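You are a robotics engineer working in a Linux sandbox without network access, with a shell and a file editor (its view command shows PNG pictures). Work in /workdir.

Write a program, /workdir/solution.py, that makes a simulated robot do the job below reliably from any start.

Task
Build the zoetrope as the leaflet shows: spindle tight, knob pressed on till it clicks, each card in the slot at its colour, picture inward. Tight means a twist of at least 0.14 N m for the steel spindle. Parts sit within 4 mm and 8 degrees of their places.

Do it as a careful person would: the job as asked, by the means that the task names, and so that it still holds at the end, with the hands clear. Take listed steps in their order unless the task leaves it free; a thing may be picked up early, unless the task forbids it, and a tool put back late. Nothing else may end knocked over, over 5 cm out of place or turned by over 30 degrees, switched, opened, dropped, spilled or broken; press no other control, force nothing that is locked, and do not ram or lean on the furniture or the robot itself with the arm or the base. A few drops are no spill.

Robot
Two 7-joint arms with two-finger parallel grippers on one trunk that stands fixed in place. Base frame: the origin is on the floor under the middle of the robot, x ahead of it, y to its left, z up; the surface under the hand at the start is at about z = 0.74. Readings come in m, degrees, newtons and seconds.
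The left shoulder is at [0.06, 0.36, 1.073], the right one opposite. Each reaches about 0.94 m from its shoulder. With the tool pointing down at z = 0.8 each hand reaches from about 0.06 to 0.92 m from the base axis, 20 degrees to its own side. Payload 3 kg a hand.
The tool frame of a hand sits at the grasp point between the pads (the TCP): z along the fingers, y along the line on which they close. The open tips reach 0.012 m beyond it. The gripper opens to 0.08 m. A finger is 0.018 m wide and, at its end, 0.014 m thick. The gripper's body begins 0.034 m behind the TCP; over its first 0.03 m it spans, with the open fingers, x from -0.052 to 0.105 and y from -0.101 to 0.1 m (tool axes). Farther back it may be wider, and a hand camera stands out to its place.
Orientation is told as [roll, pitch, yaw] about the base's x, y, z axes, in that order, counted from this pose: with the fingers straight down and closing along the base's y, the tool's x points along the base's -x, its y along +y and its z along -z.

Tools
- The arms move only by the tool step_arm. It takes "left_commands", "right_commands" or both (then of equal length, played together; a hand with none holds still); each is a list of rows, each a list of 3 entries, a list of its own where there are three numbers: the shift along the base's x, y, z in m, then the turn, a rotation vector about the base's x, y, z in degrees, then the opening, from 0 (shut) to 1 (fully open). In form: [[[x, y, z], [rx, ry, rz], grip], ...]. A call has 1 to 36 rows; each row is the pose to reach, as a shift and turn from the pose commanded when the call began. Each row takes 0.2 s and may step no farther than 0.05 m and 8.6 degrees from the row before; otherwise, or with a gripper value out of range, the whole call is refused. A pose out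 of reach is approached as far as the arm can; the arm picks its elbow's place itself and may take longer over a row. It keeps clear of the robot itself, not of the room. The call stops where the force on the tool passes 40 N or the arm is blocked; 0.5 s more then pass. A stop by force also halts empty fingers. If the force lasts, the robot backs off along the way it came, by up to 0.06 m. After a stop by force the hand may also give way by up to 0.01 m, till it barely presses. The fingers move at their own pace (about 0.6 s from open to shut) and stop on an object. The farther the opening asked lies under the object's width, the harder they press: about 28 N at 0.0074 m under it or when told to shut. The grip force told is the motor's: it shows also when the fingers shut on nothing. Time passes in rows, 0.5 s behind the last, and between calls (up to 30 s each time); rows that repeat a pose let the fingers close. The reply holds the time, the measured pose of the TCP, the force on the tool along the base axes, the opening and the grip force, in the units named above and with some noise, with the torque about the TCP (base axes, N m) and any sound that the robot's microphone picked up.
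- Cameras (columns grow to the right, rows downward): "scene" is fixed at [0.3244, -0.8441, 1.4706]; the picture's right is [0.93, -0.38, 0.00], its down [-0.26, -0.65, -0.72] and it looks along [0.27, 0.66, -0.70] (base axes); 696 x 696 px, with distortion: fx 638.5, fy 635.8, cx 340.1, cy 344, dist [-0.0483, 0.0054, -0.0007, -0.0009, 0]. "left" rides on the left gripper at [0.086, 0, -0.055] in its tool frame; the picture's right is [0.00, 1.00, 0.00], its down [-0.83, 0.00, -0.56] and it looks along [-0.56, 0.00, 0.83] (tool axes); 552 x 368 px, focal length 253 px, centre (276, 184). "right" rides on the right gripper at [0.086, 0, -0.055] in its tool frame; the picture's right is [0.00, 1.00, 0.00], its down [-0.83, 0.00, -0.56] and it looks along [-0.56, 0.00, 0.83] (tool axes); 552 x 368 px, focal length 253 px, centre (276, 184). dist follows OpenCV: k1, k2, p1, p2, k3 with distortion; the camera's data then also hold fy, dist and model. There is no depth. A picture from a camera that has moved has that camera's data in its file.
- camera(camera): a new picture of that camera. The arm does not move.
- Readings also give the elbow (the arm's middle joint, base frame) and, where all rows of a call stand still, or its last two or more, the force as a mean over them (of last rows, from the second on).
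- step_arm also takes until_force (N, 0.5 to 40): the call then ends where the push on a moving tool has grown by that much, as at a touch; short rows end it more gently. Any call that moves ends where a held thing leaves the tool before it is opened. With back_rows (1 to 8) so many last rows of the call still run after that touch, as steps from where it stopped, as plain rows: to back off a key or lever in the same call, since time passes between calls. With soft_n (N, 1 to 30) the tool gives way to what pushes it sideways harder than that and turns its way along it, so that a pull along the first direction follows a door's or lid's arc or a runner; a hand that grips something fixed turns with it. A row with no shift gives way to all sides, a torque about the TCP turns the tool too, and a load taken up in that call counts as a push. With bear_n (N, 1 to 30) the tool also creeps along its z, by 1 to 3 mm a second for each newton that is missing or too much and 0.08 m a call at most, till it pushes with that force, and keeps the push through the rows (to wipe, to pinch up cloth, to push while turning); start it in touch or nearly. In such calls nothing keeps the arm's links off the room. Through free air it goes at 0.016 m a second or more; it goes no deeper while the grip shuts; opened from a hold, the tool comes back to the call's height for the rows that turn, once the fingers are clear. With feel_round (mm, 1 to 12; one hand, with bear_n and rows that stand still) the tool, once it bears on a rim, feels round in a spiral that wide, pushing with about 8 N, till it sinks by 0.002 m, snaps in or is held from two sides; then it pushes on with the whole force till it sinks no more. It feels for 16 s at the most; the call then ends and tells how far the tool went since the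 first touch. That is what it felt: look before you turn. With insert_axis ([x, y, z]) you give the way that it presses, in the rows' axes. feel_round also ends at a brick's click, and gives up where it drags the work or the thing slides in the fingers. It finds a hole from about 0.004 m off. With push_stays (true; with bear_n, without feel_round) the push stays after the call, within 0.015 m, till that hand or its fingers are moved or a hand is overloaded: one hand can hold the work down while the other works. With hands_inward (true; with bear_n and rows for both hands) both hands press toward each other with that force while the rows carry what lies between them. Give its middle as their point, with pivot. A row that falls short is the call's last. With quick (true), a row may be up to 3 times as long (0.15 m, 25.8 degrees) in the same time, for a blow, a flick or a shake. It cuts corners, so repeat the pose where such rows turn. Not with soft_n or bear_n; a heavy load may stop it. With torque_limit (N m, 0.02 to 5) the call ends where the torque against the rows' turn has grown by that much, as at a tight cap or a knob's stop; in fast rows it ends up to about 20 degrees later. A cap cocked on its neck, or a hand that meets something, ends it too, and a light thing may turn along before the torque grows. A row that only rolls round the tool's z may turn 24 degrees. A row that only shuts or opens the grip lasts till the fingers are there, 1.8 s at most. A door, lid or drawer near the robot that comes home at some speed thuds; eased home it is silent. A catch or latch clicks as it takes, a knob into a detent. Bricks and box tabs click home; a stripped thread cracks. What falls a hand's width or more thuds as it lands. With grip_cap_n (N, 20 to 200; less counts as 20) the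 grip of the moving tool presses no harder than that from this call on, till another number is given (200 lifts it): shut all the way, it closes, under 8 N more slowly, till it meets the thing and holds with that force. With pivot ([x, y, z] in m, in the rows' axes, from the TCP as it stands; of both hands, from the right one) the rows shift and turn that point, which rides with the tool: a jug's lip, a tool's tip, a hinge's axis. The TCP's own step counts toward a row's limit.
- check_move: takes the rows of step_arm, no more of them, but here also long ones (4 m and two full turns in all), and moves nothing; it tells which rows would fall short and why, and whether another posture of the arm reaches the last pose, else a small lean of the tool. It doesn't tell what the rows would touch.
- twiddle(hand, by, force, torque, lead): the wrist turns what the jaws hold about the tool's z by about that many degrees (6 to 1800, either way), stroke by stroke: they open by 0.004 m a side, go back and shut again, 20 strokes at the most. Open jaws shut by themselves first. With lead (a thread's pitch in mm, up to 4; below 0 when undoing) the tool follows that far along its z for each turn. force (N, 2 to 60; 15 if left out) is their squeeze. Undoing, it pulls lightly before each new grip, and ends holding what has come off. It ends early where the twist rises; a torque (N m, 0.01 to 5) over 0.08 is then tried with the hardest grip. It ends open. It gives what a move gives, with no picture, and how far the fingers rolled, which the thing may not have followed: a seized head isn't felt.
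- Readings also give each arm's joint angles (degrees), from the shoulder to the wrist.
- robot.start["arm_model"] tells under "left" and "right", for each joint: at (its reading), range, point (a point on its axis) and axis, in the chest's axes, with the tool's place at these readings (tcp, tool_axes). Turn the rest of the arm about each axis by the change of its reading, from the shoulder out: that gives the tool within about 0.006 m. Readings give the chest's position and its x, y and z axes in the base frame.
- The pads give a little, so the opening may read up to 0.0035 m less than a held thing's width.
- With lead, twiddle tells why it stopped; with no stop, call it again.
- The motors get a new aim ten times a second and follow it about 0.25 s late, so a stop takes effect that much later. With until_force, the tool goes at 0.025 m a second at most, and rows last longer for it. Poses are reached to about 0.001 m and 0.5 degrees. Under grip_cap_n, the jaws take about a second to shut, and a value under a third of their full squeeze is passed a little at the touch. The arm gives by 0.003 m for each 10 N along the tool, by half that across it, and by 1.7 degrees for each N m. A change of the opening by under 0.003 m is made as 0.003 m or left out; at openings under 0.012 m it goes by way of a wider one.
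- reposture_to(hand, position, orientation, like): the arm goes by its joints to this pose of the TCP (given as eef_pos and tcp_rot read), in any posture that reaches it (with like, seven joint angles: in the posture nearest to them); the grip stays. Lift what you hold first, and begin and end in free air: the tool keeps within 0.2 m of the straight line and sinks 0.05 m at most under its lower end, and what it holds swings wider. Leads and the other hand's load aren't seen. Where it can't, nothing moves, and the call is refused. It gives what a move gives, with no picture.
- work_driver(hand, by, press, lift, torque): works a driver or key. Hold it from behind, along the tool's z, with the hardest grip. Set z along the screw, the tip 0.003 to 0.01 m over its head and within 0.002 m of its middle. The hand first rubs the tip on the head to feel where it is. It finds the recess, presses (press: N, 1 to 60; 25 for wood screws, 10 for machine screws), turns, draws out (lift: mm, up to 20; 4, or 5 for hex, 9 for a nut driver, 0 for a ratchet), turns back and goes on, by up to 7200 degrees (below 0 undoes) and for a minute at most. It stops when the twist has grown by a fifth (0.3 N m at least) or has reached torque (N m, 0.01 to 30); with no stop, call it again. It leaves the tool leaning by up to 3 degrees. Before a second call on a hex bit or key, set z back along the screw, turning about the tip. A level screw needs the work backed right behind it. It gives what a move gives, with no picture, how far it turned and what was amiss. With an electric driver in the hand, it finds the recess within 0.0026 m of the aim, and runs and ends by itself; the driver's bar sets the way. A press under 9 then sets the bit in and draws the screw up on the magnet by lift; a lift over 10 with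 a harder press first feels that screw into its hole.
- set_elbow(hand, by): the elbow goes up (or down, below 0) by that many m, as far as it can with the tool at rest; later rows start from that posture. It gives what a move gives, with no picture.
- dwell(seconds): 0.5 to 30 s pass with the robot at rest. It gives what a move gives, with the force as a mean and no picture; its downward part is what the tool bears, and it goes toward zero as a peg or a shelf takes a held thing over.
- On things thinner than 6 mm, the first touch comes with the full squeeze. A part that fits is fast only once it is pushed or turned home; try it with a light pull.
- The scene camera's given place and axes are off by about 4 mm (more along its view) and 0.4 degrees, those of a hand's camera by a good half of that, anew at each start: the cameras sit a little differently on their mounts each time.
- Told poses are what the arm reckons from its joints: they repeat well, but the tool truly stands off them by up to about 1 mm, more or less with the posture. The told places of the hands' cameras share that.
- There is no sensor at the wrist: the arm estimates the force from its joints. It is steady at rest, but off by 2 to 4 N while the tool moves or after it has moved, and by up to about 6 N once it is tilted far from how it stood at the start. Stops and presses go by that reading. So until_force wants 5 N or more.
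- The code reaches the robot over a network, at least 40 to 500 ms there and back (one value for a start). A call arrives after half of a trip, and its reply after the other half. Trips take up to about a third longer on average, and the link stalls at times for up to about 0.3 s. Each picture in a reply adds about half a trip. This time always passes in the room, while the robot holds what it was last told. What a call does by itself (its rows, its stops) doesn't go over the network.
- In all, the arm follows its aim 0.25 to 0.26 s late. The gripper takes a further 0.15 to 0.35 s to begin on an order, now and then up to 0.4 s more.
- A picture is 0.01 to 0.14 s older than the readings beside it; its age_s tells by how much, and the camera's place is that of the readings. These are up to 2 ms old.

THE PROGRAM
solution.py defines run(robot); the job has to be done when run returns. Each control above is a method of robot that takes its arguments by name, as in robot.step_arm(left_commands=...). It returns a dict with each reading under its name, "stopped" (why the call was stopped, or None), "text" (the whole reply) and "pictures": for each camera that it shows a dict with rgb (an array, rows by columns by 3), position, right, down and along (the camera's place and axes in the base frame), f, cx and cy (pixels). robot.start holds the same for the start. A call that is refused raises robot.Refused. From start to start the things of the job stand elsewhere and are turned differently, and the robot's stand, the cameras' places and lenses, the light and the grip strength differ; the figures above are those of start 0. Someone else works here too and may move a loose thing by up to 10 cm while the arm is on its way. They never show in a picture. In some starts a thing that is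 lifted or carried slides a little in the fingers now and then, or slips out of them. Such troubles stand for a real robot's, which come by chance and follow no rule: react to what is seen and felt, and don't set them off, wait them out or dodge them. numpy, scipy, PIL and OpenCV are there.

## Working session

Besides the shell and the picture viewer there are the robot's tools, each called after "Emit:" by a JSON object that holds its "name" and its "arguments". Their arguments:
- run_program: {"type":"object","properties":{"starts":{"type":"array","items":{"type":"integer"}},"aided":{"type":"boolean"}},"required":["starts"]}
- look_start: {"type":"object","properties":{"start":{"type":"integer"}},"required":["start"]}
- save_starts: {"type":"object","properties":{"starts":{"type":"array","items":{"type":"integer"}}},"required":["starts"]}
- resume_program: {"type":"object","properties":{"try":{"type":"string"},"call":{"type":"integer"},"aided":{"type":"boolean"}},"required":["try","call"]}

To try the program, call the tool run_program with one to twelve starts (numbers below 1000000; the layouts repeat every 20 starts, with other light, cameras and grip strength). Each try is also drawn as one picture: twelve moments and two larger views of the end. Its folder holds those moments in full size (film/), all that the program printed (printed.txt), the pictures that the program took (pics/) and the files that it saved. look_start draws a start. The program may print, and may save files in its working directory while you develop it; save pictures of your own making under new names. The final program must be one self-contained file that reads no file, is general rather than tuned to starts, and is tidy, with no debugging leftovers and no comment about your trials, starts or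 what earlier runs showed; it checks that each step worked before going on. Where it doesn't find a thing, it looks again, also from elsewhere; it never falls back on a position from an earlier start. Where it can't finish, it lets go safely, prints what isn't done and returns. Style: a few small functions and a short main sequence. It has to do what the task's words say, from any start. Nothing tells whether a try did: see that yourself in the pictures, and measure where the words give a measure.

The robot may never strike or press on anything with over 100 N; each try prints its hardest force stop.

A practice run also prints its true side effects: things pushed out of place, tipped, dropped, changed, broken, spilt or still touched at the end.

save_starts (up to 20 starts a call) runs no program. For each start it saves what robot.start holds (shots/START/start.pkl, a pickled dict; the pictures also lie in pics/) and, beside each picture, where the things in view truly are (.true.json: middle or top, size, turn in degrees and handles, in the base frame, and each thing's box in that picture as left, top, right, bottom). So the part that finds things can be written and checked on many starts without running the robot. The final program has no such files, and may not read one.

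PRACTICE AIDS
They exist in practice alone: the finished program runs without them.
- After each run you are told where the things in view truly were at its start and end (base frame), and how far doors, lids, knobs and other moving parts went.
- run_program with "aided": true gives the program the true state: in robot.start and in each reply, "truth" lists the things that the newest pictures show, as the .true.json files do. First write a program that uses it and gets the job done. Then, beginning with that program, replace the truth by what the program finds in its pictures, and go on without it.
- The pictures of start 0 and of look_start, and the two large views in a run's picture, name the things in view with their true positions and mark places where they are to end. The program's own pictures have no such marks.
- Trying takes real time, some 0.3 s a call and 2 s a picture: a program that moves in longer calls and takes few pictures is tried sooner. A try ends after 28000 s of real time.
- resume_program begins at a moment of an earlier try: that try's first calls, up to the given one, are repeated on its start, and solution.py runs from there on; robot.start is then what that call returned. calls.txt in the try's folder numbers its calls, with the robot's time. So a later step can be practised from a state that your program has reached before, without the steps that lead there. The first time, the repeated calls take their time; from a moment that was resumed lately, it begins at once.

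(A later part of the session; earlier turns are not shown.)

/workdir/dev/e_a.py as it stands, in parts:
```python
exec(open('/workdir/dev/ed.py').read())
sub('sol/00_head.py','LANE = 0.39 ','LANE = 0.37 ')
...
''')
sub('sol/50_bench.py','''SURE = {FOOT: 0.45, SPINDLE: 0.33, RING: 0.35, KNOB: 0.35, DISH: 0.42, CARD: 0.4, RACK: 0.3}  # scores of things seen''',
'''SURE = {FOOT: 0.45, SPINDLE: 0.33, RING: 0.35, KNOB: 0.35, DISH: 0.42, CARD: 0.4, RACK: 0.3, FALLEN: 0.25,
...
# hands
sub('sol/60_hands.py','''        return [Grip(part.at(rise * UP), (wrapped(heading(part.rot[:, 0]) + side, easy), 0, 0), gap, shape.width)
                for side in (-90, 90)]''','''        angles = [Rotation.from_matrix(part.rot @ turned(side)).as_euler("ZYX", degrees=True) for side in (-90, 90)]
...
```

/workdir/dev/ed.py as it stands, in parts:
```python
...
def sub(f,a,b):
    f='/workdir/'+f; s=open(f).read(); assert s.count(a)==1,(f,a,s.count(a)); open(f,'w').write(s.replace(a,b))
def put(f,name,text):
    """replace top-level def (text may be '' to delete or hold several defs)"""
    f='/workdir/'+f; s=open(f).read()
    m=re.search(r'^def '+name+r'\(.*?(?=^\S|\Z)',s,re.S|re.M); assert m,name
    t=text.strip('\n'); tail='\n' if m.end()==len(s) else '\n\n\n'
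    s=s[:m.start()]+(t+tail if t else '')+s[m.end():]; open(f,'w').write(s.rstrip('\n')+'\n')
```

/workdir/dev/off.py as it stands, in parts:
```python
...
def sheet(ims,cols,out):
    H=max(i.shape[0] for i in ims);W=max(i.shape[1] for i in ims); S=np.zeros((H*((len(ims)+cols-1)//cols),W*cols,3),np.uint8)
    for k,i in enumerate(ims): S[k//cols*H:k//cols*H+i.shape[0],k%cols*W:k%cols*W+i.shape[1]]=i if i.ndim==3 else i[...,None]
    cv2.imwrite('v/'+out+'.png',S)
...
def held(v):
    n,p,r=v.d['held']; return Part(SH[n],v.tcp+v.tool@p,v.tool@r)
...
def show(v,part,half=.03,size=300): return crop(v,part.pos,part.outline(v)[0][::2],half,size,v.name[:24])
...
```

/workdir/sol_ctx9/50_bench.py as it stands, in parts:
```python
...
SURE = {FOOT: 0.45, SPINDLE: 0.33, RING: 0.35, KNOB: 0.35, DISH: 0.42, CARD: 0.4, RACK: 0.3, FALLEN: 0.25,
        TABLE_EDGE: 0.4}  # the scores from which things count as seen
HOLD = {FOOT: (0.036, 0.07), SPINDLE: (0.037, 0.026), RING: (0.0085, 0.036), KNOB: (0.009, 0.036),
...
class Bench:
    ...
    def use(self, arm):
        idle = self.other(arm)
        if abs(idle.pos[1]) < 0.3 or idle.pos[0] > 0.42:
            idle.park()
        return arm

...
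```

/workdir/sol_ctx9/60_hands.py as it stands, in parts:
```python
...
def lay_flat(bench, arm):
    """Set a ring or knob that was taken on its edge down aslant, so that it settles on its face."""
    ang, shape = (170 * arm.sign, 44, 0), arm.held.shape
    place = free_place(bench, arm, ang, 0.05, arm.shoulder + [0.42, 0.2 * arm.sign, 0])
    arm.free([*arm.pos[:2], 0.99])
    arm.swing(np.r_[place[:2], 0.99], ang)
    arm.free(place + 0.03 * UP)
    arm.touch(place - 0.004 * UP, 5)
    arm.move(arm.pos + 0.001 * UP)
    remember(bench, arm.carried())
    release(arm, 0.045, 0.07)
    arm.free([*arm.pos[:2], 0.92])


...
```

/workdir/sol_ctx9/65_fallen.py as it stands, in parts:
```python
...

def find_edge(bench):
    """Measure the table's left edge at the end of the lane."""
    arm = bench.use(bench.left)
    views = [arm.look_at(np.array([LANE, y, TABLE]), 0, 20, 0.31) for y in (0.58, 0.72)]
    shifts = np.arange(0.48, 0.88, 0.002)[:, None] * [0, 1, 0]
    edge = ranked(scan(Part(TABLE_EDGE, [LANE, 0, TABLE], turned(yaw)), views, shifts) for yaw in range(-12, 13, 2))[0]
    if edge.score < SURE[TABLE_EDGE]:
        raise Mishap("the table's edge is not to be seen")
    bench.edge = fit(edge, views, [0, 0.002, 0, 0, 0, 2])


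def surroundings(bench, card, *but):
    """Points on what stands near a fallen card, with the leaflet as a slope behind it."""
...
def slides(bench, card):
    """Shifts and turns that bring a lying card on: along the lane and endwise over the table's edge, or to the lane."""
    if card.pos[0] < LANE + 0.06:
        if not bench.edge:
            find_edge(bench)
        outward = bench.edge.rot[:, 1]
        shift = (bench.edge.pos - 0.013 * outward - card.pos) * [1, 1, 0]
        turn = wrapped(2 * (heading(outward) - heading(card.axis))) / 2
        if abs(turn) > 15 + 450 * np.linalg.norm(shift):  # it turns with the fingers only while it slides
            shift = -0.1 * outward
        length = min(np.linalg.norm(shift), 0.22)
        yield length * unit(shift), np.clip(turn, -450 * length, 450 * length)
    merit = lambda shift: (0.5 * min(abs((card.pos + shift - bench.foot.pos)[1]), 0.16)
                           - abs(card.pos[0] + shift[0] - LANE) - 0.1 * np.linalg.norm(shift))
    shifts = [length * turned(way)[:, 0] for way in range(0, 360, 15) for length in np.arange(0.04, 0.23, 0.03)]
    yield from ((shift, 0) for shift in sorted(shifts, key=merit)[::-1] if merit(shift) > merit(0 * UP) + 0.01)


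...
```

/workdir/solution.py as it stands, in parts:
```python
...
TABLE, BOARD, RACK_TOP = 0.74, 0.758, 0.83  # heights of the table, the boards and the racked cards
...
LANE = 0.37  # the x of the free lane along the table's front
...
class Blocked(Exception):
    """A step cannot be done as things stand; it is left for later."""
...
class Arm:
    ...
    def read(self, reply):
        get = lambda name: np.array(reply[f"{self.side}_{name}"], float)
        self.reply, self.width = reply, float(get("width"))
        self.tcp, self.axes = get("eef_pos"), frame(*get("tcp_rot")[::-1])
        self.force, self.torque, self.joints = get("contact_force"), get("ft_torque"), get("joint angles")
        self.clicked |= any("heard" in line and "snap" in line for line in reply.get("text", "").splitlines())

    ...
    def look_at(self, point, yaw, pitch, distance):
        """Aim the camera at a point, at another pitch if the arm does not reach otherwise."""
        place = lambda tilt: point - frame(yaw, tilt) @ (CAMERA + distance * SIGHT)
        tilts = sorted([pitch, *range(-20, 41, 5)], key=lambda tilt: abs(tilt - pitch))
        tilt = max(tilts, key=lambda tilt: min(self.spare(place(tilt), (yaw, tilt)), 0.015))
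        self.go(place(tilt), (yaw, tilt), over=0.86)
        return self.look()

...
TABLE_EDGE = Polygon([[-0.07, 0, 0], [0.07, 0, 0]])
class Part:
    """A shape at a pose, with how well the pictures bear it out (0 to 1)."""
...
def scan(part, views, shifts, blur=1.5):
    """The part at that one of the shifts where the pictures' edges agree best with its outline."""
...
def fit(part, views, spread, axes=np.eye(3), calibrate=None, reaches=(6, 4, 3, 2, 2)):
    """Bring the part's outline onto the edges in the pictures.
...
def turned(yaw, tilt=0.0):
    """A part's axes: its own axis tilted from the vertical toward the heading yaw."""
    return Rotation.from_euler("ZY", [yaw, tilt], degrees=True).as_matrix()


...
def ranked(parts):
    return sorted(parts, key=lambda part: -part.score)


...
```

```bash
cd /workdir; python3 - <<'E'
exec(open('dev/ed.py').read())
put('sol/65_fallen.py','find_edge','''
def find_edge(bench):
    """Measure the table's left edge at the end of the lane, from other sides too if it does not show."""
    arm, shifts = bench.use(bench.left), np.arange(-0.2, 0.2, 0.002)[:, None] * [0, 1, 0]
    trials = [Part(TABLE_EDGE, [LANE, 0.68, TABLE], turned(yaw)) for yaw in range(-12, 13, 2)]
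    for side in (0, 40, -40):
        views = [arm.look_at(np.array([LANE, y, TABLE]), side, 20, 0.31) for y in (0.58, 0.72)]
        edge = ranked(scan(trial, views, shifts) for trial in trials)[0]
        if edge.score > SURE[TABLE_EDGE]:
            return fit(edge, views, [0, 0.002, 0, 0, 0, 2])
    raise Blocked("the table's edge is not to be seen")
''')
sub('sol/65_fallen.py','''        if not bench.edge:
            find_edge(bench)
''','''        bench.edge = bench.edge or find_edge(bench)
''')
sub('sol/50_bench.py','TABLE_EDGE: 0.4}','TABLE_EDGE: 0.55}')
sub('sol/60_hands.py','    ang, shape = (170 * arm.sign, 44, 0), arm.held.shape\n','    ang = (170 * arm.sign, 44, 0)\n')
E
grep -n "find_edge" dev/*.py | head; cat sol/*.py > solution.py; python3 -m pyflakes solution.py 2>&1 | head; python3 -c "import solution"; awk 'length>120' solution.py | wc -l
```

```text
dev/hook1.py:115:wrap('find_edge',lambda r,b:f'{b.edge.pos} {heading(b.edge.rot[:,0]):.1f} s{b.edge.score:.2f}')
python3.13: No module named pyflakes
0
```

```bash
cd /workdir; sed -i "s/wrap('find_edge',lambda r,b:f'{b.edge.pos} {heading(b.edge.rot\[:,0\]):.1f} s{b.edge.score:.2f}')/wrap('find_edge',lambda r,b:f'{r.pos} {heading(r.rot[:,0]):.1f} s{r.score:.2f}')/" dev/hook1.py; sed -n 115p dev/hook1.py; cmp solution.py <(cat sol/*.py) && echo same
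```

```text
wrap('find_edge',lambda r,b:f'{r.pos} {heading(r.rot[:,0]):.1f} s{r.score:.2f}')
same
```

Emit:
{"name": "run_program", "arguments": {"starts": [1001,1010,1011,1012,1013,1014,1015,1016,1017,1018,1019]}}

```text
start 1001: the program ran to its end; ended at 1368 s after 663 calls; force stops 0; side effects: none; picture: runs/050_start1001/film.png
truly, at the start (base frame, m): zoetrope foot middle [0.659, -0.01, 0.757], turned -41.0 degrees; brass bearing ring middle [0.525, -0.258, 0.763], turned -75.0 degrees; red zoetrope card middle [0.516, 0.435, 0.788], turned -89.0 degrees; orange zoetrope card middle [0.585, 0.292, 0.788], turned -89.0 degrees; yellow zoetrope card middle [0.715, 0.366, 0.788], turned -89.0 degrees; green zoetrope card middle [0.582, 0.436, 0.788], turned -89.0 degrees; teal zoetrope card middle [0.651, 0.293, 0.788], turned -89.0 degrees; blue zoetrope card middle [0.517, 0.363, 0.788], turned -89.0 degrees; purple zoetrope card middle [0.648, 0.437, 0.788], turned -89.0 degrees; pink zoetrope card middle [0.717, 0.294, 0.788], turned -89.0 degrees; brown zoetrope card middle [0.583, 0.364, 0.788], turned -89.0 degrees; grey zoetrope card middle [0.714, 0.438, 0.788], turned -89.0 degrees; white zoetrope card middle [0.519, 0.291, 0.788], turned -89.0 degrees; black zoetrope card middle [0.649, 0.365, 0.788], turned -89.0 degrees; slotted zoetrope dish middle [0.657, -0.335, 0.773], turned 0.0 degrees; steel spindle middle [0.526, -0.147, 0.751], turned -24.0 degrees
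truly, at the end (base frame, m): zoetrope foot middle [0.662, -0.012, 0.757], turned -42.0 degrees; red zoetrope card middle [0.681, 0.061, 0.845], turned -15.0 degrees; orange zoetrope card middle [0.719, 0.047, 0.845], turned -45.0 degrees; yellow zoetrope card middle [0.741, 0.01, 0.845], turned -75.0 degrees; green zoetrope card middle [0.741, -0.033, 0.845], turned -105.0 degrees; teal zoetrope card middle [0.721, -0.07, 0.845], turned -135.0 degrees; blue zoetrope card middle [0.684, -0.091, 0.845], turned -165.0 degrees; purple zoetrope card middle [0.642, -0.089, 0.845], turned 165.0 degrees; pink zoetrope card middle [0.604, -0.071, 0.845], turned 135.0 degrees; brown zoetrope card middle [0.589, -0.033, 0.845], turned 105.0 degrees; grey zoetrope card middle [0.588, 0.007, 0.845], turned 75.0 degrees; white zoetrope card middle [0.608, 0.041, 0.845], turned 45.0 degrees; black zoetrope card middle [0.641, 0.062, 0.845], turned 15.0 degrees; slotted zoetrope dish middle [0.662, -0.012, 0.813], turned -15.0 degrees; spindle knob middle [0.662, -0.012, 0.838], turned -50.0 degrees; zoetrope card board middle [0.624, 0.364, 0.749], turned -89.0 degrees
knob: the knob is no longer where it was
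knob: the knob is not in its place
purple: the left arm stopped in row 6 (left hand): the held thing left the tool; the commanded pose is now the measured one
purple: the purple card is not in its slot
pink: the card does not go in
white: the left arm stopped in row 15 (left hand): the held thing left the tool; the commanded pose is now the measured one
white: the white card is not in its slot
The zoetrope is built.

start 1010: the program ran to its end; ended at 939 s after 500 calls; force stops 0; side effects: none; picture: runs/050_start1010/film.png
truly, at the start (base frame, m): zoetrope foot middle [0.726, 0.037, 0.757], turned 54.0 degrees; brass bearing ring middle [0.487, -0.411, 0.752], turned -90.0 degrees; red zoetrope card middle [0.602, 0.404, 0.788], turned -91.0 degrees; orange zoetrope card middle [0.665, 0.259, 0.788], turned -91.0 degrees; yellow zoetrope card middle [0.798, 0.328, 0.788], turned -91.0 degrees; green zoetrope card middle [0.668, 0.403, 0.788], turned -91.0 degrees; teal zoetrope card middle [0.731, 0.257, 0.788], turned -91.0 degrees; blue zoetrope card middle [0.6, 0.332, 0.788], turned -91.0 degrees; purple zoetrope card middle [0.734, 0.401, 0.788], turned -91.0 degrees; pink zoetrope card middle [0.797, 0.256, 0.788], turned -91.0 degrees; brown zoetrope card middle [0.666, 0.331, 0.788], turned -91.0 degrees; grey zoetrope card middle [0.8, 0.399, 0.788], turned -91.0 degrees; white zoetrope card middle [0.599, 0.26, 0.788], turned -91.0 degrees; black zoetrope card middle [0.732, 0.329, 0.788], turned -91.0 degrees; slotted zoetrope dish middle [0.662, -0.259, 0.773], turned 89.0 degrees; steel spindle middle [0.532, -0.292, 0.786], turned -89.0 degrees
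truly, at the end (base frame, m): zoetrope foot middle [0.653, 0.031, 0.757], turned 53.0 degrees; red zoetrope card middle [0.675, 0.11, 0.845], turned -16.0 degrees; orange zoetrope card middle [0.712, 0.088, 0.845], turned -46.0 degrees; yellow zoetrope card middle [0.733, 0.051, 0.845], turned -76.0 degrees; green zoetrope card middle [0.733, 0.009, 0.845], turned -106.0 degrees; teal zoetrope card middle [0.711, -0.028, 0.845], turned -136.0 degrees; blue zoetrope card middle [0.672, -0.043, 0.845], turned -166.0 degrees; purple zoetrope card middle [0.633, -0.042, 0.845], turned 164.0 degrees; pink zoetrope card middle [0.595, -0.027, 0.845], turned 134.0 degrees; brown zoetrope card middle [0.58, 0.011, 0.845], turned 104.0 degrees; grey zoetrope card middle [0.575, 0.053, 0.845], turned 74.0 degrees; white zoetrope card middle [0.599, 0.086, 0.845], turned 44.0 degrees; black zoetrope card middle [0.635, 0.106, 0.845], turned 15.0 degrees; slotted zoetrope dish middle [0.654, 0.031, 0.813], turned -16.0 degrees; spindle knob middle [0.653, 0.031, 0.838], turned 103.0 degrees; zoetrope parts board middle [0.645, -0.36, 0.749], turned -89.0 degrees
knob: the knob is no longer where it was
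knob: the knob is not in its place
The zoetrope is built.

start 1011: the program ran to its end; ended at 805 s after 467 calls; force stops 0; side effects: none; picture: runs/050_start1011/film.png
truly, at the start (base frame, m): zoetrope foot middle [0.681, -0.129, 0.757], turned 122.0 degrees; brass bearing ring middle [0.547, -0.281, 0.763], turned 138.0 degrees; red zoetrope card middle [0.573, 0.318, 0.788], turned -98.0 degrees; orange zoetrope card middle [0.618, 0.166, 0.788], turned -98.0 degrees; yellow zoetrope card middle [0.759, 0.219, 0.788], turned -98.0 degrees; green zoetrope card middle [0.639, 0.309, 0.788], turned -98.0 degrees; teal zoetrope card middle [0.684, 0.157, 0.788], turned -98.0 degrees; blue zoetrope card middle [0.563, 0.247, 0.788], turned -98.0 degrees; purple zoetrope card middle [0.704, 0.3, 0.788], turned -98.0 degrees; pink zoetrope card middle [0.749, 0.148, 0.788], turned -98.0 degrees; brown zoetrope card middle [0.628, 0.238, 0.788], turned -98.0 degrees; grey zoetrope card middle [0.769, 0.29, 0.788], turned -98.0 degrees; white zoetrope card middle [0.553, 0.176, 0.788], turned -98.0 degrees; black zoetrope card middle [0.694, 0.228, 0.788], turned -98.0 degrees; slotted zoetrope dish middle [0.741, -0.454, 0.773], turned -53.0 degrees; steel spindle middle [0.542, -0.326, 0.786], turned -93.0 degrees
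truly, at the end (base frame, m): zoetrope foot middle [0.623, 0.003, 0.757], turned 120.0 degrees; red zoetrope card middle [0.642, 0.076, 0.845], turned -15.0 degrees; orange zoetrope card middle [0.681, 0.061, 0.845], turned -45.0 degrees; yellow zoetrope card middle [0.702, 0.025, 0.845], turned -75.0 degrees; green zoetrope card middle [0.703, -0.018, 0.845], turned -105.0 degrees; teal zoetrope card middle [0.682, -0.055, 0.845], turned -135.0 degrees; blue zoetrope card middle [0.645, -0.077, 0.845], turned -165.0 degrees; purple zoetrope card middle [0.602, -0.077, 0.845], turned 165.0 degrees; pink zoetrope card middle [0.565, -0.056, 0.845], turned 135.0 degrees; brown zoetrope card middle [0.55, -0.018, 0.845], turned 105.0 degrees; grey zoetrope card middle [0.547, 0.022, 0.845], turned 75.0 degrees; white zoetrope card middle [0.569, 0.056, 0.845], turned 45.0 degrees; black zoetrope card middle [0.603, 0.079, 0.845], turned 15.0 degrees; slotted zoetrope dish middle [0.623, 0.002, 0.813], turned -15.0 degrees; spindle knob middle [0.623, 0.003, 0.838], turned -137.0 degrees; zoetrope parts board middle [0.65, -0.402, 0.749], turned -93.0 degrees
right camera: the pictures of the foot disagree
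The zoetrope is built.

start 1012: the program ran to its end; ended at 851 s after 469 calls; force stops 0; side effects: none; picture: runs/050_start1012/film.png
truly, at the start (base frame, m): zoetrope foot middle [0.567, 0.013, 0.757], turned 155.0 degrees; brass bearing ring middle [0.438, -0.396, 0.763], turned -16.0 degrees; red zoetrope card middle [0.508, 0.367, 0.788], turned -91.0 degrees; orange zoetrope card middle [0.571, 0.221, 0.788], turned -91.0 degrees; yellow zoetrope card middle [0.705, 0.29, 0.788], turned -91.0 degrees; green zoetrope card middle [0.574, 0.365, 0.788], turned -91.0 degrees; teal zoetrope card middle [0.637, 0.22, 0.788], turned -91.0 degrees; blue zoetrope card middle [0.507, 0.295, 0.788], turned -91.0 degrees; purple zoetrope card middle [0.64, 0.364, 0.788], turned -91.0 degrees; pink zoetrope card middle [0.703, 0.218, 0.788], turned -91.0 degrees; brown zoetrope card middle [0.573, 0.293, 0.788], turned -91.0 degrees; grey zoetrope card middle [0.706, 0.362, 0.788], turned -91.0 degrees; white zoetrope card middle [0.505, 0.223, 0.788], turned -91.0 degrees; black zoetrope card middle [0.639, 0.292, 0.788], turned -91.0 degrees; slotted zoetrope dish middle [0.697, -0.282, 0.773], turned -6.0 degrees; steel spindle middle [0.525, -0.237, 0.786], turned -107.0 degrees
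truly, at the end (base frame, m): zoetrope foot middle [0.568, 0.013, 0.757], turned 155.0 degrees; red zoetrope card middle [0.587, 0.087, 0.845], turned -15.0 degrees; orange zoetrope card middle [0.626, 0.071, 0.845], turned -45.0 degrees; yellow zoetrope card middle [0.647, 0.035, 0.845], turned -75.0 degrees; green zoetrope card middle [0.647, -0.008, 0.845], turned -105.0 degrees; teal zoetrope card middle [0.626, -0.045, 0.845], turned -135.0 degrees; blue zoetrope card middle [0.59, -0.066, 0.845], turned -165.0 degrees; purple zoetrope card middle [0.549, -0.06, 0.845], turned 165.0 degrees; pink zoetrope card middle [0.515, -0.041, 0.845], turned 135.0 degrees; brown zoetrope card middle [0.495, -0.007, 0.845], turned 105.0 degrees; grey zoetrope card middle [0.494, 0.032, 0.845], turned 75.0 degrees; white zoetrope card middle [0.509, 0.071, 0.845], turned 45.0 degrees; black zoetrope card middle [0.547, 0.088, 0.845], turned 15.0 degrees; slotted zoetrope dish middle [0.568, 0.013, 0.813], turned -15.0 degrees; spindle knob middle [0.568, 0.013, 0.838], turned -56.0 degrees; zoetrope parts board middle [0.612, -0.337, 0.749], turned -107.0 degrees
dish: the right arm stopped in row 6 (right hand): the held thing left the tool; the commanded pose is now the measured one
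dish: the dish is not in its place
The zoetrope is built.

start 1013: the program ran to its end; ended at 860 s after 459 calls; force stops 0; side effects: none; picture: runs/050_start1013/film.png
truly, at the start (base frame, m): zoetrope foot middle [0.596, 0.009, 0.757], turned 24.0 degrees; brass bearing ring middle [0.752, -0.396, 0.763], turned -40.0 degrees; red zoetrope card middle [0.511, 0.369, 0.788], turned -94.0 degrees; orange zoetrope card middle [0.568, 0.221, 0.788], turned -94.0 degrees; yellow zoetrope card middle [0.704, 0.284, 0.788], turned -94.0 degrees; green zoetrope card middle [0.577, 0.364, 0.788], turned -94.0 degrees; teal zoetrope card middle [0.634, 0.216, 0.788], turned -94.0 degrees; blue zoetrope card middle [0.507, 0.297, 0.788], turned -94.0 degrees; purple zoetrope card middle [0.643, 0.36, 0.788], turned -94.0 degrees; pink zoetrope card middle [0.7, 0.212, 0.788], turned -94.0 degrees; brown zoetrope card middle [0.573, 0.293, 0.788], turned -94.0 degrees; grey zoetrope card middle [0.709, 0.356, 0.788], turned -94.0 degrees; white zoetrope card middle [0.502, 0.225, 0.788], turned -94.0 degrees; black zoetrope card middle [0.638, 0.288, 0.788], turned -94.0 degrees; slotted zoetrope dish middle [0.662, -0.281, 0.773], turned 165.0 degrees; steel spindle middle [0.532, -0.286, 0.786], turned -106.0 degrees
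truly, at the end (base frame, m): zoetrope foot middle [0.596, 0.005, 0.757], turned 20.0 degrees; red zoetrope card middle [0.617, 0.084, 0.845], turned -15.0 degrees; orange zoetrope card middle [0.654, 0.063, 0.845], turned -45.0 degrees; yellow zoetrope card middle [0.669, 0.025, 0.845], turned -75.0 degrees; green zoetrope card middle [0.675, -0.016, 0.845], turned -105.0 degrees; teal zoetrope card middle [0.654, -0.053, 0.845], turned -135.0 degrees; blue zoetrope card middle [0.617, -0.074, 0.845], turned -165.0 degrees; purple zoetrope card middle [0.575, -0.074, 0.845], turned 165.0 degrees; pink zoetrope card middle [0.54, -0.051, 0.845], turned 135.0 degrees; brown zoetrope card middle [0.521, -0.015, 0.845], turned 105.0 degrees; grey zoetrope card middle [0.517, 0.026, 0.845], turned 75.0 degrees; white zoetrope card middle [0.54, 0.061, 0.845], turned 45.0 degrees; black zoetrope card middle [0.575, 0.084, 0.845], turned 15.0 degrees; slotted zoetrope dish middle [0.596, 0.005, 0.813], turned -15.0 degrees; spindle knob middle [0.596, 0.005, 0.838], turned 89.0 degrees; zoetrope parts board middle [0.621, -0.385, 0.749], turned -106.0 degrees
The zoetrope is built.

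start 1014: the program ran to its end; ended at 1100 s after 510 calls; force stops 0; side effects: none; picture: runs/050_start1014/film.png
truly, at the start (base frame, m): zoetrope foot middle [0.593, -0.072, 0.757], turned -38.0 degrees; brass bearing ring middle [0.556, -0.321, 0.752], turned -14.0 degrees; red zoetrope card middle [0.535, 0.269, 0.788], turned -98.0 degrees; orange zoetrope card middle [0.581, 0.118, 0.788], turned -98.0 degrees; yellow zoetrope card middle [0.722, 0.171, 0.788], turned -98.0 degrees; green zoetrope card middle [0.601, 0.26, 0.788], turned -98.0 degrees; teal zoetrope card middle [0.647, 0.109, 0.788], turned -98.0 degrees; blue zoetrope card middle [0.526, 0.198, 0.788], turned -98.0 degrees; purple zoetrope card middle [0.666, 0.251, 0.788], turned -98.0 degrees; pink zoetrope card middle [0.712, 0.1, 0.788], turned -98.0 degrees; brown zoetrope card middle [0.591, 0.189, 0.788], turned -98.0 degrees; grey zoetrope card middle [0.731, 0.243, 0.788], turned -98.0 degrees; white zoetrope card middle [0.516, 0.126, 0.788], turned -98.0 degrees; black zoetrope card middle [0.656, 0.18, 0.788], turned -98.0 degrees; slotted zoetrope dish middle [0.703, -0.531, 0.773], turned 21.0 degrees; steel spindle middle [0.535, -0.378, 0.786], turned -105.0 degrees
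truly, at the end (base frame, m): zoetrope foot middle [0.595, -0.072, 0.757], turned -38.0 degrees; red zoetrope card middle [0.615, 0.004, 0.845], turned -15.0 degrees; orange zoetrope card middle [0.653, -0.014, 0.845], turned -45.0 degrees; yellow zoetrope card middle [0.674, -0.051, 0.845], turned -75.0 degrees; green zoetrope card middle [0.674, -0.093, 0.845], turned -105.0 degrees; teal zoetrope card middle [0.653, -0.13, 0.845], turned -135.0 degrees; blue zoetrope card middle [0.616, -0.151, 0.845], turned -165.0 degrees; purple zoetrope card middle [0.573, -0.151, 0.845], turned 165.0 degrees; pink zoetrope card middle [0.537, -0.13, 0.845], turned 135.0 degrees; brown zoetrope card middle [0.521, -0.091, 0.845], turned 105.0 degrees; grey zoetrope card middle [0.516, -0.05, 0.845], turned 75.0 degrees; white zoetrope card middle [0.537, -0.014, 0.845], turned 45.0 degrees; black zoetrope card middle [0.574, 0.007, 0.845], turned 15.0 degrees; slotted zoetrope dish middle [0.595, -0.072, 0.813], turned -15.0 degrees; spindle knob middle [0.595, -0.072, 0.838], turned 36.0 degrees; zoetrope parts board middle [0.625, -0.475, 0.749], turned -104.0 degrees
ring: the ring is no longer where it was
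ring: the ring is not in its place
ring: the ring is no longer where it was
ring: the ring is not in its place
ring: the ring is no longer where it was
ring: the ring is not in its place
The zoetrope is built.

start 1015: the program ran to its end; ended at 772 s after 459 calls; force stops 0; side effects: none; picture: runs/050_start1015/film.png
truly, at the start (base frame, m): zoetrope foot middle [0.698, -0.007, 0.757], turned -137.0 degrees; brass bearing ring middle [0.45, -0.473, 0.745], turned -159.0 degrees; red zoetrope card middle [0.537, 0.422, 0.788], turned -84.0 degrees; orange zoetrope card middle [0.617, 0.285, 0.788], turned -84.0 degrees; yellow zoetrope card middle [0.741, 0.369, 0.788], turned -84.0 degrees; green zoetrope card middle [0.603, 0.428, 0.788], turned -84.0 degrees; teal zoetrope card middle [0.683, 0.291, 0.788], turned -84.0 degrees; blue zoetrope card middle [0.544, 0.35, 0.788], turned -84.0 degrees; purple zoetrope card middle [0.669, 0.435, 0.788], turned -84.0 degrees; pink zoetrope card middle [0.748, 0.298, 0.788], turned -84.0 degrees; brown zoetrope card middle [0.61, 0.357, 0.788], turned -84.0 degrees; grey zoetrope card middle [0.734, 0.441, 0.788], turned -84.0 degrees; white zoetrope card middle [0.551, 0.279, 0.788], turned -84.0 degrees; black zoetrope card middle [0.676, 0.363, 0.788], turned -84.0 degrees; slotted zoetrope dish middle [0.665, -0.289, 0.773], turned 75.0 degrees; steel spindle middle [0.488, -0.254, 0.786], turned -89.0 degrees
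truly, at the end (base frame, m): zoetrope foot middle [0.64, 0.01, 0.757], turned -139.0 degrees; red zoetrope card middle [0.664, 0.088, 0.845], turned -17.0 degrees; orange zoetrope card middle [0.7, 0.066, 0.845], turned -47.0 degrees; yellow zoetrope card middle [0.72, 0.029, 0.845], turned -77.0 degrees; green zoetrope card middle [0.719, -0.014, 0.845], turned -107.0 degrees; teal zoetrope card middle [0.696, -0.05, 0.845], turned -137.0 degrees; blue zoetrope card middle [0.658, -0.07, 0.845], turned -167.0 degrees; purple zoetrope card middle [0.616, -0.069, 0.845], turned 163.0 degrees; pink zoetrope card middle [0.58, -0.047, 0.845], turned 133.0 degrees; brown zoetrope card middle [0.56, -0.009, 0.845], turned 103.0 degrees; grey zoetrope card middle [0.562, 0.033, 0.845], turned 73.0 degrees; white zoetrope card middle [0.586, 0.067, 0.845], turned 43.0 degrees; black zoetrope card middle [0.622, 0.087, 0.845], turned 14.0 degrees; slotted zoetrope dish middle [0.64, 0.01, 0.813], turned -17.0 degrees; spindle knob middle [0.64, 0.01, 0.838], turned -135.0 degrees; zoetrope parts board middle [0.601, -0.322, 0.749], turned -89.0 degrees
The zoetrope is built.

start 1016: the program ran to its end; ended at 828 s after 482 calls; force stops 0; side effects: none; picture: runs/050_start1016/film.png
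truly, at the start (base frame, m): zoetrope foot middle [0.622, 0.034, 0.757], turned 25.0 degrees; brass bearing ring middle [0.557, -0.344, 0.763], turned 132.0 degrees; red zoetrope card middle [0.537, 0.405, 0.788], turned -84.0 degrees; orange zoetrope card middle [0.618, 0.268, 0.788], turned -84.0 degrees; yellow zoetrope card middle [0.741, 0.354, 0.788], turned -84.0 degrees; green zoetrope card middle [0.602, 0.412, 0.788], turned -84.0 degrees; teal zoetrope card middle [0.683, 0.275, 0.788], turned -84.0 degrees; blue zoetrope card middle [0.544, 0.333, 0.788], turned -84.0 degrees; purple zoetrope card middle [0.668, 0.419, 0.788], turned -84.0 degrees; pink zoetrope card middle [0.749, 0.282, 0.788], turned -84.0 degrees; brown zoetrope card middle [0.61, 0.34, 0.788], turned -84.0 degrees; grey zoetrope card middle [0.734, 0.425, 0.788], turned -84.0 degrees; white zoetrope card middle [0.552, 0.262, 0.788], turned -84.0 degrees; black zoetrope card middle [0.676, 0.347, 0.788], turned -84.0 degrees; slotted zoetrope dish middle [0.68, -0.376, 0.773], turned 67.0 degrees; steel spindle middle [0.529, -0.206, 0.786], turned -108.0 degrees
truly, at the end (base frame, m): zoetrope foot middle [0.624, 0.035, 0.757], turned 25.0 degrees; red zoetrope card middle [0.645, 0.114, 0.845], turned -15.0 degrees; orange zoetrope card middle [0.682, 0.093, 0.845], turned -45.0 degrees; yellow zoetrope card middle [0.703, 0.057, 0.845], turned -75.0 degrees; green zoetrope card middle [0.704, 0.014, 0.845], turned -105.0 degrees; teal zoetrope card middle [0.683, -0.023, 0.845], turned -135.0 degrees; blue zoetrope card middle [0.645, -0.042, 0.845], turned -165.0 degrees; purple zoetrope card middle [0.604, -0.045, 0.845], turned 165.0 degrees; pink zoetrope card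 middle [0.571, -0.02, 0.845], turned 135.0 degrees; brown zoetrope card middle [0.545, 0.013, 0.845], turned 105.0 degrees; grey zoetrope card middle [0.551, 0.053, 0.845], turned 75.0 degrees; white zoetrope card middle [0.565, 0.092, 0.845], turned 45.0 degrees; black zoetrope card middle [0.604, 0.109, 0.845], turned 15.0 degrees; slotted zoetrope dish middle [0.624, 0.035, 0.813], turned -15.0 degrees; spindle knob middle [0.624, 0.035, 0.838], turned -101.0 degrees; zoetrope parts board middle [0.614, -0.307, 0.749], turned -108.0 degrees
teal: the left arm stopped in row 3 (left hand): the held thing left the tool; the commanded pose is now the measured one
teal: the teal card is not in its slot
The zoetrope is built.

start 1017: the program ran to its end; ended at 1012 s after 485 calls; force stops 0; side effects: none; picture: runs/050_start1017/film.png
truly, at the start (base frame, m): zoetrope foot middle [0.672, 0.056, 0.757], turned -1.0 degrees; brass bearing ring middle [0.588, -0.419, 0.763], turned -44.0 degrees; red zoetrope card middle [0.552, 0.454, 0.788], turned -109.0 degrees; orange zoetrope card middle [0.569, 0.297, 0.788], turned -109.0 degrees; yellow zoetrope card middle [0.717, 0.323, 0.788], turned -109.0 degrees; green zoetrope card middle [0.615, 0.433, 0.788], turned -109.0 degrees; teal zoetrope card middle [0.631, 0.276, 0.788], turned -109.0 degrees; blue zoetrope card middle [0.529, 0.386, 0.788], turned -109.0 degrees; purple zoetrope card middle [0.677, 0.412, 0.788], turned -109.0 degrees; pink zoetrope card middle [0.694, 0.254, 0.788], turned -109.0 degrees; brown zoetrope card middle [0.592, 0.365, 0.788], turned -109.0 degrees; grey zoetrope card middle [0.74, 0.391, 0.788], turned -109.0 degrees; white zoetrope card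 middle [0.506, 0.318, 0.788], turned -109.0 degrees; black zoetrope card middle [0.654, 0.344, 0.788], turned -109.0 degrees; slotted zoetrope dish middle [0.722, -0.308, 0.773], turned -3.0 degrees; steel spindle middle [0.571, -0.166, 0.76], turned 101.0 degrees
truly, at the end (base frame, m): zoetrope foot middle [0.672, 0.056, 0.757], turned -1.0 degrees; brass bearing ring middle [0.588, -0.419, 0.763], turned -44.0 degrees; red zoetrope card middle [0.552, 0.454, 0.788], turned -109.0 degrees; orange zoetrope card middle [0.569, 0.297, 0.788], turned -109.0 degrees; yellow zoetrope card middle [0.717, 0.323, 0.788], turned -109.0 degrees; green zoetrope card middle [0.615, 0.433, 0.788], turned -109.0 degrees; teal zoetrope card middle [0.631, 0.276, 0.788], turned -109.0 degrees; blue zoetrope card middle [0.529, 0.386, 0.788], turned -109.0 degrees; purple zoetrope card middle [0.677, 0.412, 0.788], turned -109.0 degrees; pink zoetrope card middle [0.694, 0.254, 0.788], turned -109.0 degrees; brown zoetrope card middle [0.592, 0.365, 0.788], turned -109.0 degrees; grey zoetrope card middle [0.74, 0.391, 0.788], turned -109.0 degrees; white zoetrope card middle [0.506, 0.318, 0.788], turned -109.0 degrees; black zoetrope card middle [0.654, 0.344, 0.788], turned -109.0 degrees; slotted zoetrope dish middle [0.722, -0.308, 0.773], turned -3.0 degrees; steel spindle middle [0.688, 0.047, 0.778], turned -119.0 degrees
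spindle: the left arm stopped (left hand): the held thing left the tool; the commanded pose is now the measured one
spindle: the spindle is not in its place
spindle: the spindle is not in its place
spindle: the spindle is not to be found
spindle: the spindle is not in its place
spindle: the spindle is not to be found
spindle: the spindle is not in its place
spindle: the fingers missed the spindle
spindle: the spindle is not in its place
spindle: the spindle is not to be found
spindle: the spindle is not in its place
Not done: spindle, screwing, tightening, ring, dish, knob, click, red, orange, yellow, green, teal, blue, purple, pink, brown, grey, white, black

start 1018: the program ran to its end; ended at 841 s after 470 calls; force stops 0; side effects: none; picture: runs/050_start1018/film.png
truly, at the start (base frame, m): zoetrope foot middle [0.793, -0.007, 0.757], turned -127.0 degrees; brass bearing ring middle [0.63, -0.166, 0.763], turned 93.0 degrees; red zoetrope card middle [0.62, 0.454, 0.788], turned -96.0 degrees; orange zoetrope card middle [0.671, 0.304, 0.788], turned -96.0 degrees; yellow zoetrope card middle [0.81, 0.362, 0.788], turned -96.0 degrees; green zoetrope card middle [0.686, 0.447, 0.788], turned -96.0 degrees; teal zoetrope card middle [0.737, 0.297, 0.788], turned -96.0 degrees; blue zoetrope card middle [0.613, 0.382, 0.788], turned -96.0 degrees; purple zoetrope card middle [0.751, 0.44, 0.788], turned -96.0 degrees; pink zoetrope card middle [0.802, 0.29, 0.788], turned -96.0 degrees; brown zoetrope card middle [0.678, 0.375, 0.788], turned -96.0 degrees; grey zoetrope card middle [0.817, 0.433, 0.788], turned -96.0 degrees; white zoetrope card middle [0.605, 0.31, 0.788], turned -96.0 degrees; black zoetrope card middle [0.744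, 0.368, 0.788], turned -96.0 degrees; slotted zoetrope dish middle [0.777, -0.334, 0.773], turned -119.0 degrees; steel spindle middle [0.581, -0.212, 0.786], turned -97.0 degrees
truly, at the end (base frame, m): zoetrope foot middle [0.641, 0.01, 0.757], turned -128.0 degrees; red zoetrope card middle [0.662, 0.09, 0.845], turned -15.0 degrees; orange zoetrope card middle [0.699, 0.069, 0.845], turned -45.0 degrees; yellow zoetrope card middle [0.721, 0.032, 0.845], turned -75.0 degrees; green zoetrope card middle [0.721, -0.011, 0.845], turned -105.0 degrees; teal zoetrope card middle [0.7, -0.048, 0.845], turned -135.0 degrees; blue zoetrope card middle [0.663, -0.069, 0.845], turned -165.0 degrees; purple zoetrope card middle [0.621, -0.069, 0.845], turned 165.0 degrees; pink zoetrope card middle [0.584, -0.048, 0.845], turned 135.0 degrees; brown zoetrope card middle [0.562, -0.011, 0.845], turned 105.0 degrees; grey zoetrope card middle [0.562, 0.031, 0.845], turned 75.0 degrees; white zoetrope card middle [0.586, 0.065, 0.845], turned 45.0 degrees; black zoetrope card middle [0.621, 0.085, 0.845], turned 15.0 degrees; slotted zoetrope dish middle [0.641, 0.01, 0.813], turned -15.0 degrees; spindle knob middle [0.641, 0.01, 0.838], turned -68.0 degrees; zoetrope parts board middle [0.684, -0.294, 0.749], turned -97.0 degrees
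The zoetrope is built.

start 1019: the program ran to its end; ended at 790 s after 456 calls; force stops 0; side effects: none; picture: runs/050_start1019/film.png
truly, at the start (base frame, m): zoetrope foot middle [0.586, 0.007, 0.757], turned 94.0 degrees; brass bearing ring middle [0.528, -0.362, 0.763], turned 22.0 degrees; red zoetrope card middle [0.546, 0.4, 0.788], turned -91.0 degrees; orange zoetrope card middle [0.61, 0.255, 0.788], turned -91.0 degrees; yellow zoetrope card middle [0.743, 0.325, 0.788], turned -91.0 degrees; green zoetrope card middle [0.612, 0.399, 0.788], turned -91.0 degrees; teal zoetrope card middle [0.676, 0.254, 0.788], turned -91.0 degrees; blue zoetrope card middle [0.545, 0.328, 0.788], turned -91.0 degrees; purple zoetrope card middle [0.678, 0.398, 0.788], turned -91.0 degrees; pink zoetrope card middle [0.742, 0.253, 0.788], turned -91.0 degrees; brown zoetrope card middle [0.611, 0.327, 0.788], turned -91.0 degrees; grey zoetrope card middle [0.744, 0.397, 0.788], turned -91.0 degrees; white zoetrope card middle [0.544, 0.256, 0.788], turned -91.0 degrees; black zoetrope card middle [0.677, 0.326, 0.788], turned -91.0 degrees; slotted zoetrope dish middle [0.668, -0.173, 0.773], turned -2.0 degrees; steel spindle middle [0.505, -0.22, 0.786], turned -76.0 degrees
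truly, at the end (base frame, m): zoetrope foot middle [0.586, 0.007, 0.757], turned 93.0 degrees; red zoetrope card middle [0.606, 0.081, 0.845], turned -15.0 degrees; orange zoetrope card middle [0.644, 0.065, 0.845], turned -45.0 degrees; yellow zoetrope card middle [0.666, 0.028, 0.845], turned -75.0 degrees; green zoetrope card middle [0.666, -0.014, 0.845], turned -105.0 degrees; teal zoetrope card middle [0.645, -0.051, 0.845], turned -135.0 degrees; blue zoetrope card middle [0.608, -0.072, 0.845], turned -165.0 degrees; purple zoetrope card middle [0.565, -0.072, 0.845], turned 165.0 degrees; pink zoetrope card middle [0.528, -0.051, 0.845], turned 135.0 degrees; brown zoetrope card middle [0.507, -0.015, 0.845], turned 105.0 degrees; grey zoetrope card middle [0.507, 0.028, 0.845], turned 75.0 degrees; white zoetrope card middle [0.528, 0.065, 0.845], turned 45.0 degrees; black zoetrope card middle [0.565, 0.083, 0.845], turned 15.0 degrees; slotted zoetrope dish middle [0.586, 0.007, 0.813], turned -15.0 degrees; spindle knob middle [0.586, 0.007, 0.838], turned -160.0 degrees; zoetrope card board middle [0.651, 0.327, 0.749], turned -91.0 degrees
The zoetrope is built.
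```

```bash
cd /workdir; cp -r sol sol_ctx10a; grep -n -v "step_arm$" runs/050_start1017/calls.txt | sed -n 1,75p | cut -d: -f2 | tr '\n' ';'; echo; ls runs/050_start1017/pics | grep png | sort -n | tr '\n' ' '
```

```text
2 3.4 s camera;4 6.1 s camera;6 8.6 s camera;8 11.1 s camera;10 13.7 s camera;12 16.2 s camera;14 34.2 s reposture_to;16 36.0 s camera;18 38.4 s camera;20 40.9 s camera;22 43.2 s camera;24 53.4 s reposture_to;26 57.2 s camera;28 59.5 s camera;30 61.5 s camera;32 65.2 s camera;34 69.0 s camera;36 70.5 s camera;38 76.6 s reposture_to;40 80.0 s camera;42 82.3 s camera;44 84.3 s camera;46 88.0 s camera;48 91.8 s camera;50 93.8 s camera;52 99.8 s reposture_to;54 102.7 s camera;56 106.0 s camera;58 111.0 s camera;62 115.8 s camera;65 123.9 s camera;67 126.0 s reposture_to;68 130.4 s reposture_to;72 136.5 s camera;77 146.9 s reposture_to;78 150.9 s reposture_to;80 153.8 s camera;82 157.0 s camera;84 160.2 s camera;88 168.1 s reposture_to;90 170.9 s camera;92 174.2 s camera;94 179.2 s camera;96 182.6 s camera;98 187.8 s camera;100 190.3 s camera;102 192.9 s camera;104 195.4 s camera;106 198.1 s camera;108 202.8 s reposture_to;110 205.3 s camera;112 222.5 s camera;114 225.9 s camera;116 232.5 s camera;120 237.5 s camera;123 245.9 s camera;125 248.0 s reposture_to;126 252.4 s reposture_to;130 258.5 s camera;135 268.6 s reposture_to;136 274.0 s reposture_to;138 278.1 s camera;147 296.5 s camera;149 299.8 s camera;151 303.0 s camera;154 309.4 s reposture_to;156 313.3 s camera;158 316.6 s camera;160 321.7 s camera;162 325.0 s camera;164 331.6 s camera;166 334.1 s camera;168 336.7 s camera;170 339.2 s camera;172 341.7 s camera;
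000_left.png 000_right.png 000_scene.png 002_right.png 005_right.png 007_right.png 010_right.png 012_right.png 015_right.png 020_left.png 023_left.png 025_left.png 027_left.png 034_right.png 036_right.png 038_right.png 041_right.png 043_right.png 046_right.png 051_left.png 054_left.png 056_left.png 059_left.png 061_left.png 064_left.png 069_right.png 072_right.png 074_right.png 079_right.png 083_right.png 091_left.png 102_left.png 105_left.png 107_left.png 114_right.png 117_right.png 119_right.png 121_right.png 124_right.png 126_right.png 128_right.png 130_right.png 133_right.png 137_right.png 140_right.png 142_right.png 144_right.png 149_right.png 152_right.png 160_left.png 169_left.png 179_left.png 181_left.png 184_left.png 189_right.png 191_right.png 194_right.png 196_right.png 198_right.png 200_right.png 202_right.png 205_right.png 207_right.png 209_right.png 214_left.png 216_left.png 218_left.png 220_left.png 225_right.png 227_right.png 229_right.png 231_right.png 234_right.png 236_right.png 238_right.png 240_right.png 242_right.png 244_right.png 247_right.png 249_right.png 251_right.png 253_right.png 255_right.png 257_right.png 260_right.png 262_right.png 264_right.png 266_right.png 268_right.png 270_right.png 273_right.png 275_right.png 277_right.png 279_right.png 281_right.png 283_right.png 285_right.png 288_right.png 290_right.png 295_right.png 297_right.png 299_right.png 301_right.png 304_right.png 306_right.png 308_right.png 310_right.png 312_right.png 314_right.png 317_right.png 319_right.png 321_right.png 323_right.png 325_right.png 327_right.png 329_right.png 332_right.png 334_right.png 338_right.png 340_right.png 342_right.png 344_right.png 346_right.png 349_right.png 351_right.png 353_right.png 355_right.png 357_right.png 359_right.png 361_right.png 363_right.png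 365_right.png 368_right.png 370_right.png 372_right.png 374_right.png 376_right.png 378_right.png 380_right.png 382_right.png 384_right.png 387_right.png 389_right.png 391_right.png 396_right.png 398_right.png 400_right.png 402_right.png 404_right.png 406_right.png 409_right.png 411_right.png 413_right.png 415_right.png 417_right.png 419_right.png 421_right.png 431_left.png 433_left.png 435_left.png 440_right.png 442_right.png 444_right.png 446_right.png 448_right.png 451_right.png 453_right.png 455_right.png 457_right.png 459_right.png 461_right.png 463_right.png 465_right.png 467_right.png 470_right.png 472_right.png 474_right.png 476_right.png 478_right.png 480_right.png 482_right.png 484_right.png 486_right.png 488_right.png 490_right.png 493_right.png 495_right.png 497_right.png 499_right.png 501_right.png 503_right.png 505_right.png 507_right.png 509_right.png 511_right.png 513_right.png 515_right.png 518_right.png 520_right.png 522_right.png 524_right.png 526_right.png 528_right.png 530_right.png 532_right.png 
```

View /workdir/runs/050_start1017/film.png

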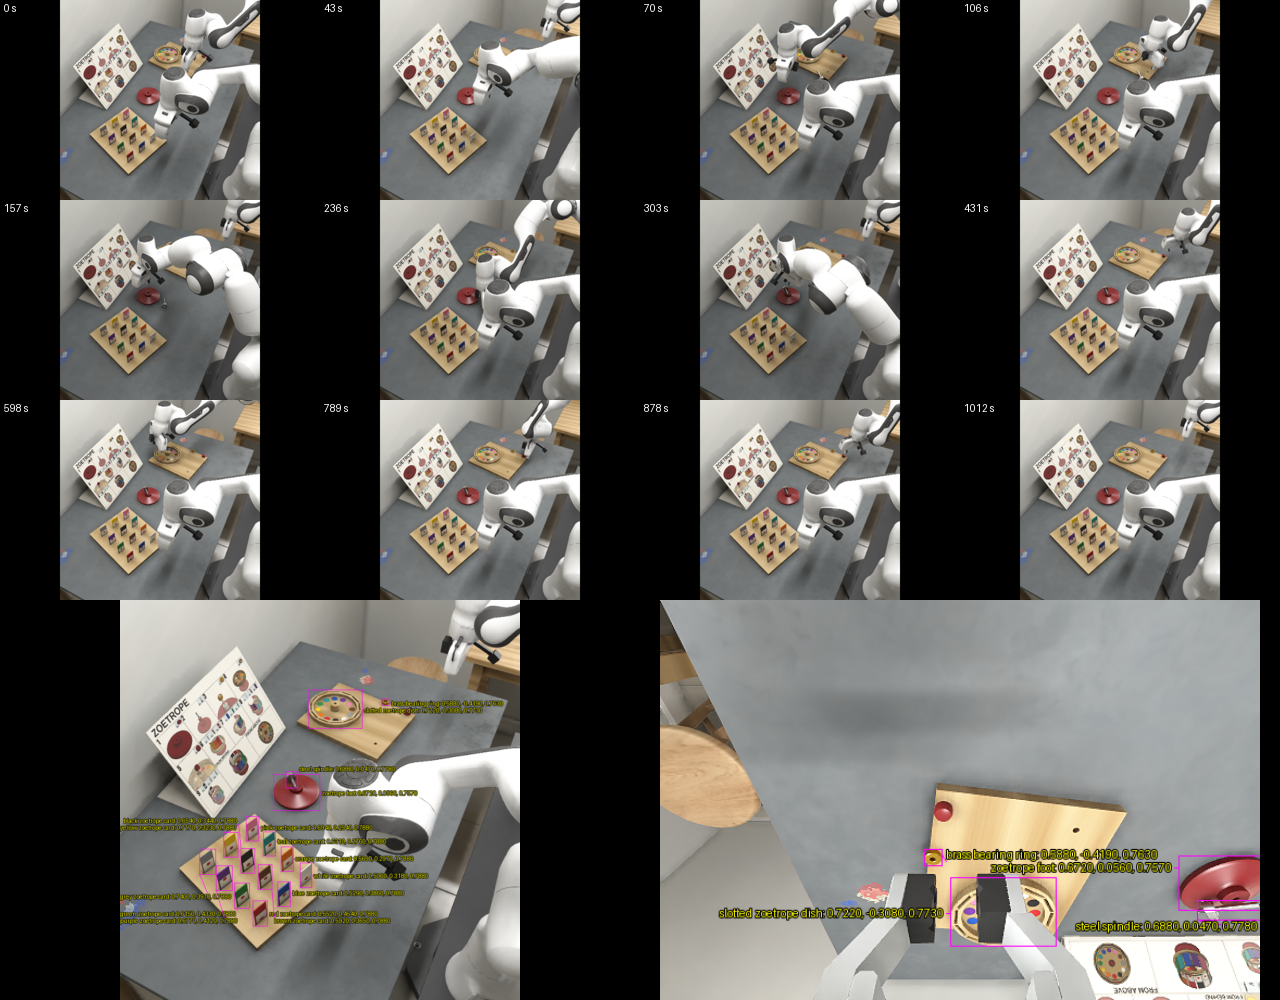

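```bash
cd /workdir; sed -n 128,152p runs/050_start1017/calls.txt | tr '\n' ';'; python3 - <<'E'
exec(open('dev/off.py').read())
r='runs/050_start1017/pics/'
ims=[cv2.imread(r+n+'.png') for n in ('149_right','152_right','160_left','169_left','179_left','184_left')]
sheet(ims,2,'a')
E
```

```text
128 256.8 s step_arm;129 258.3 s step_arm;130 258.5 s camera;131 260.0 s step_arm;132 261.6 s step_arm;133 263.3 s step_arm;134 264.4 s step_arm;135 268.6 s reposture_to;136 274.0 s reposture_to;137 277.9 s step_arm;138 278.1 s camera;139 279.4 s step_arm;140 280.4 s step_arm;141 281.9 s step_arm;142 287.1 s step_arm;143 291.4 s step_arm;144 293.5 s step_arm;145 295.1 s step_arm;146 296.4 s step_arm;147 296.5 s camera;148 299.6 s step_arm;149 299.8 s camera;150 302.8 s step_arm;151 303.0 s camera;152 305.2 s step_arm;
```

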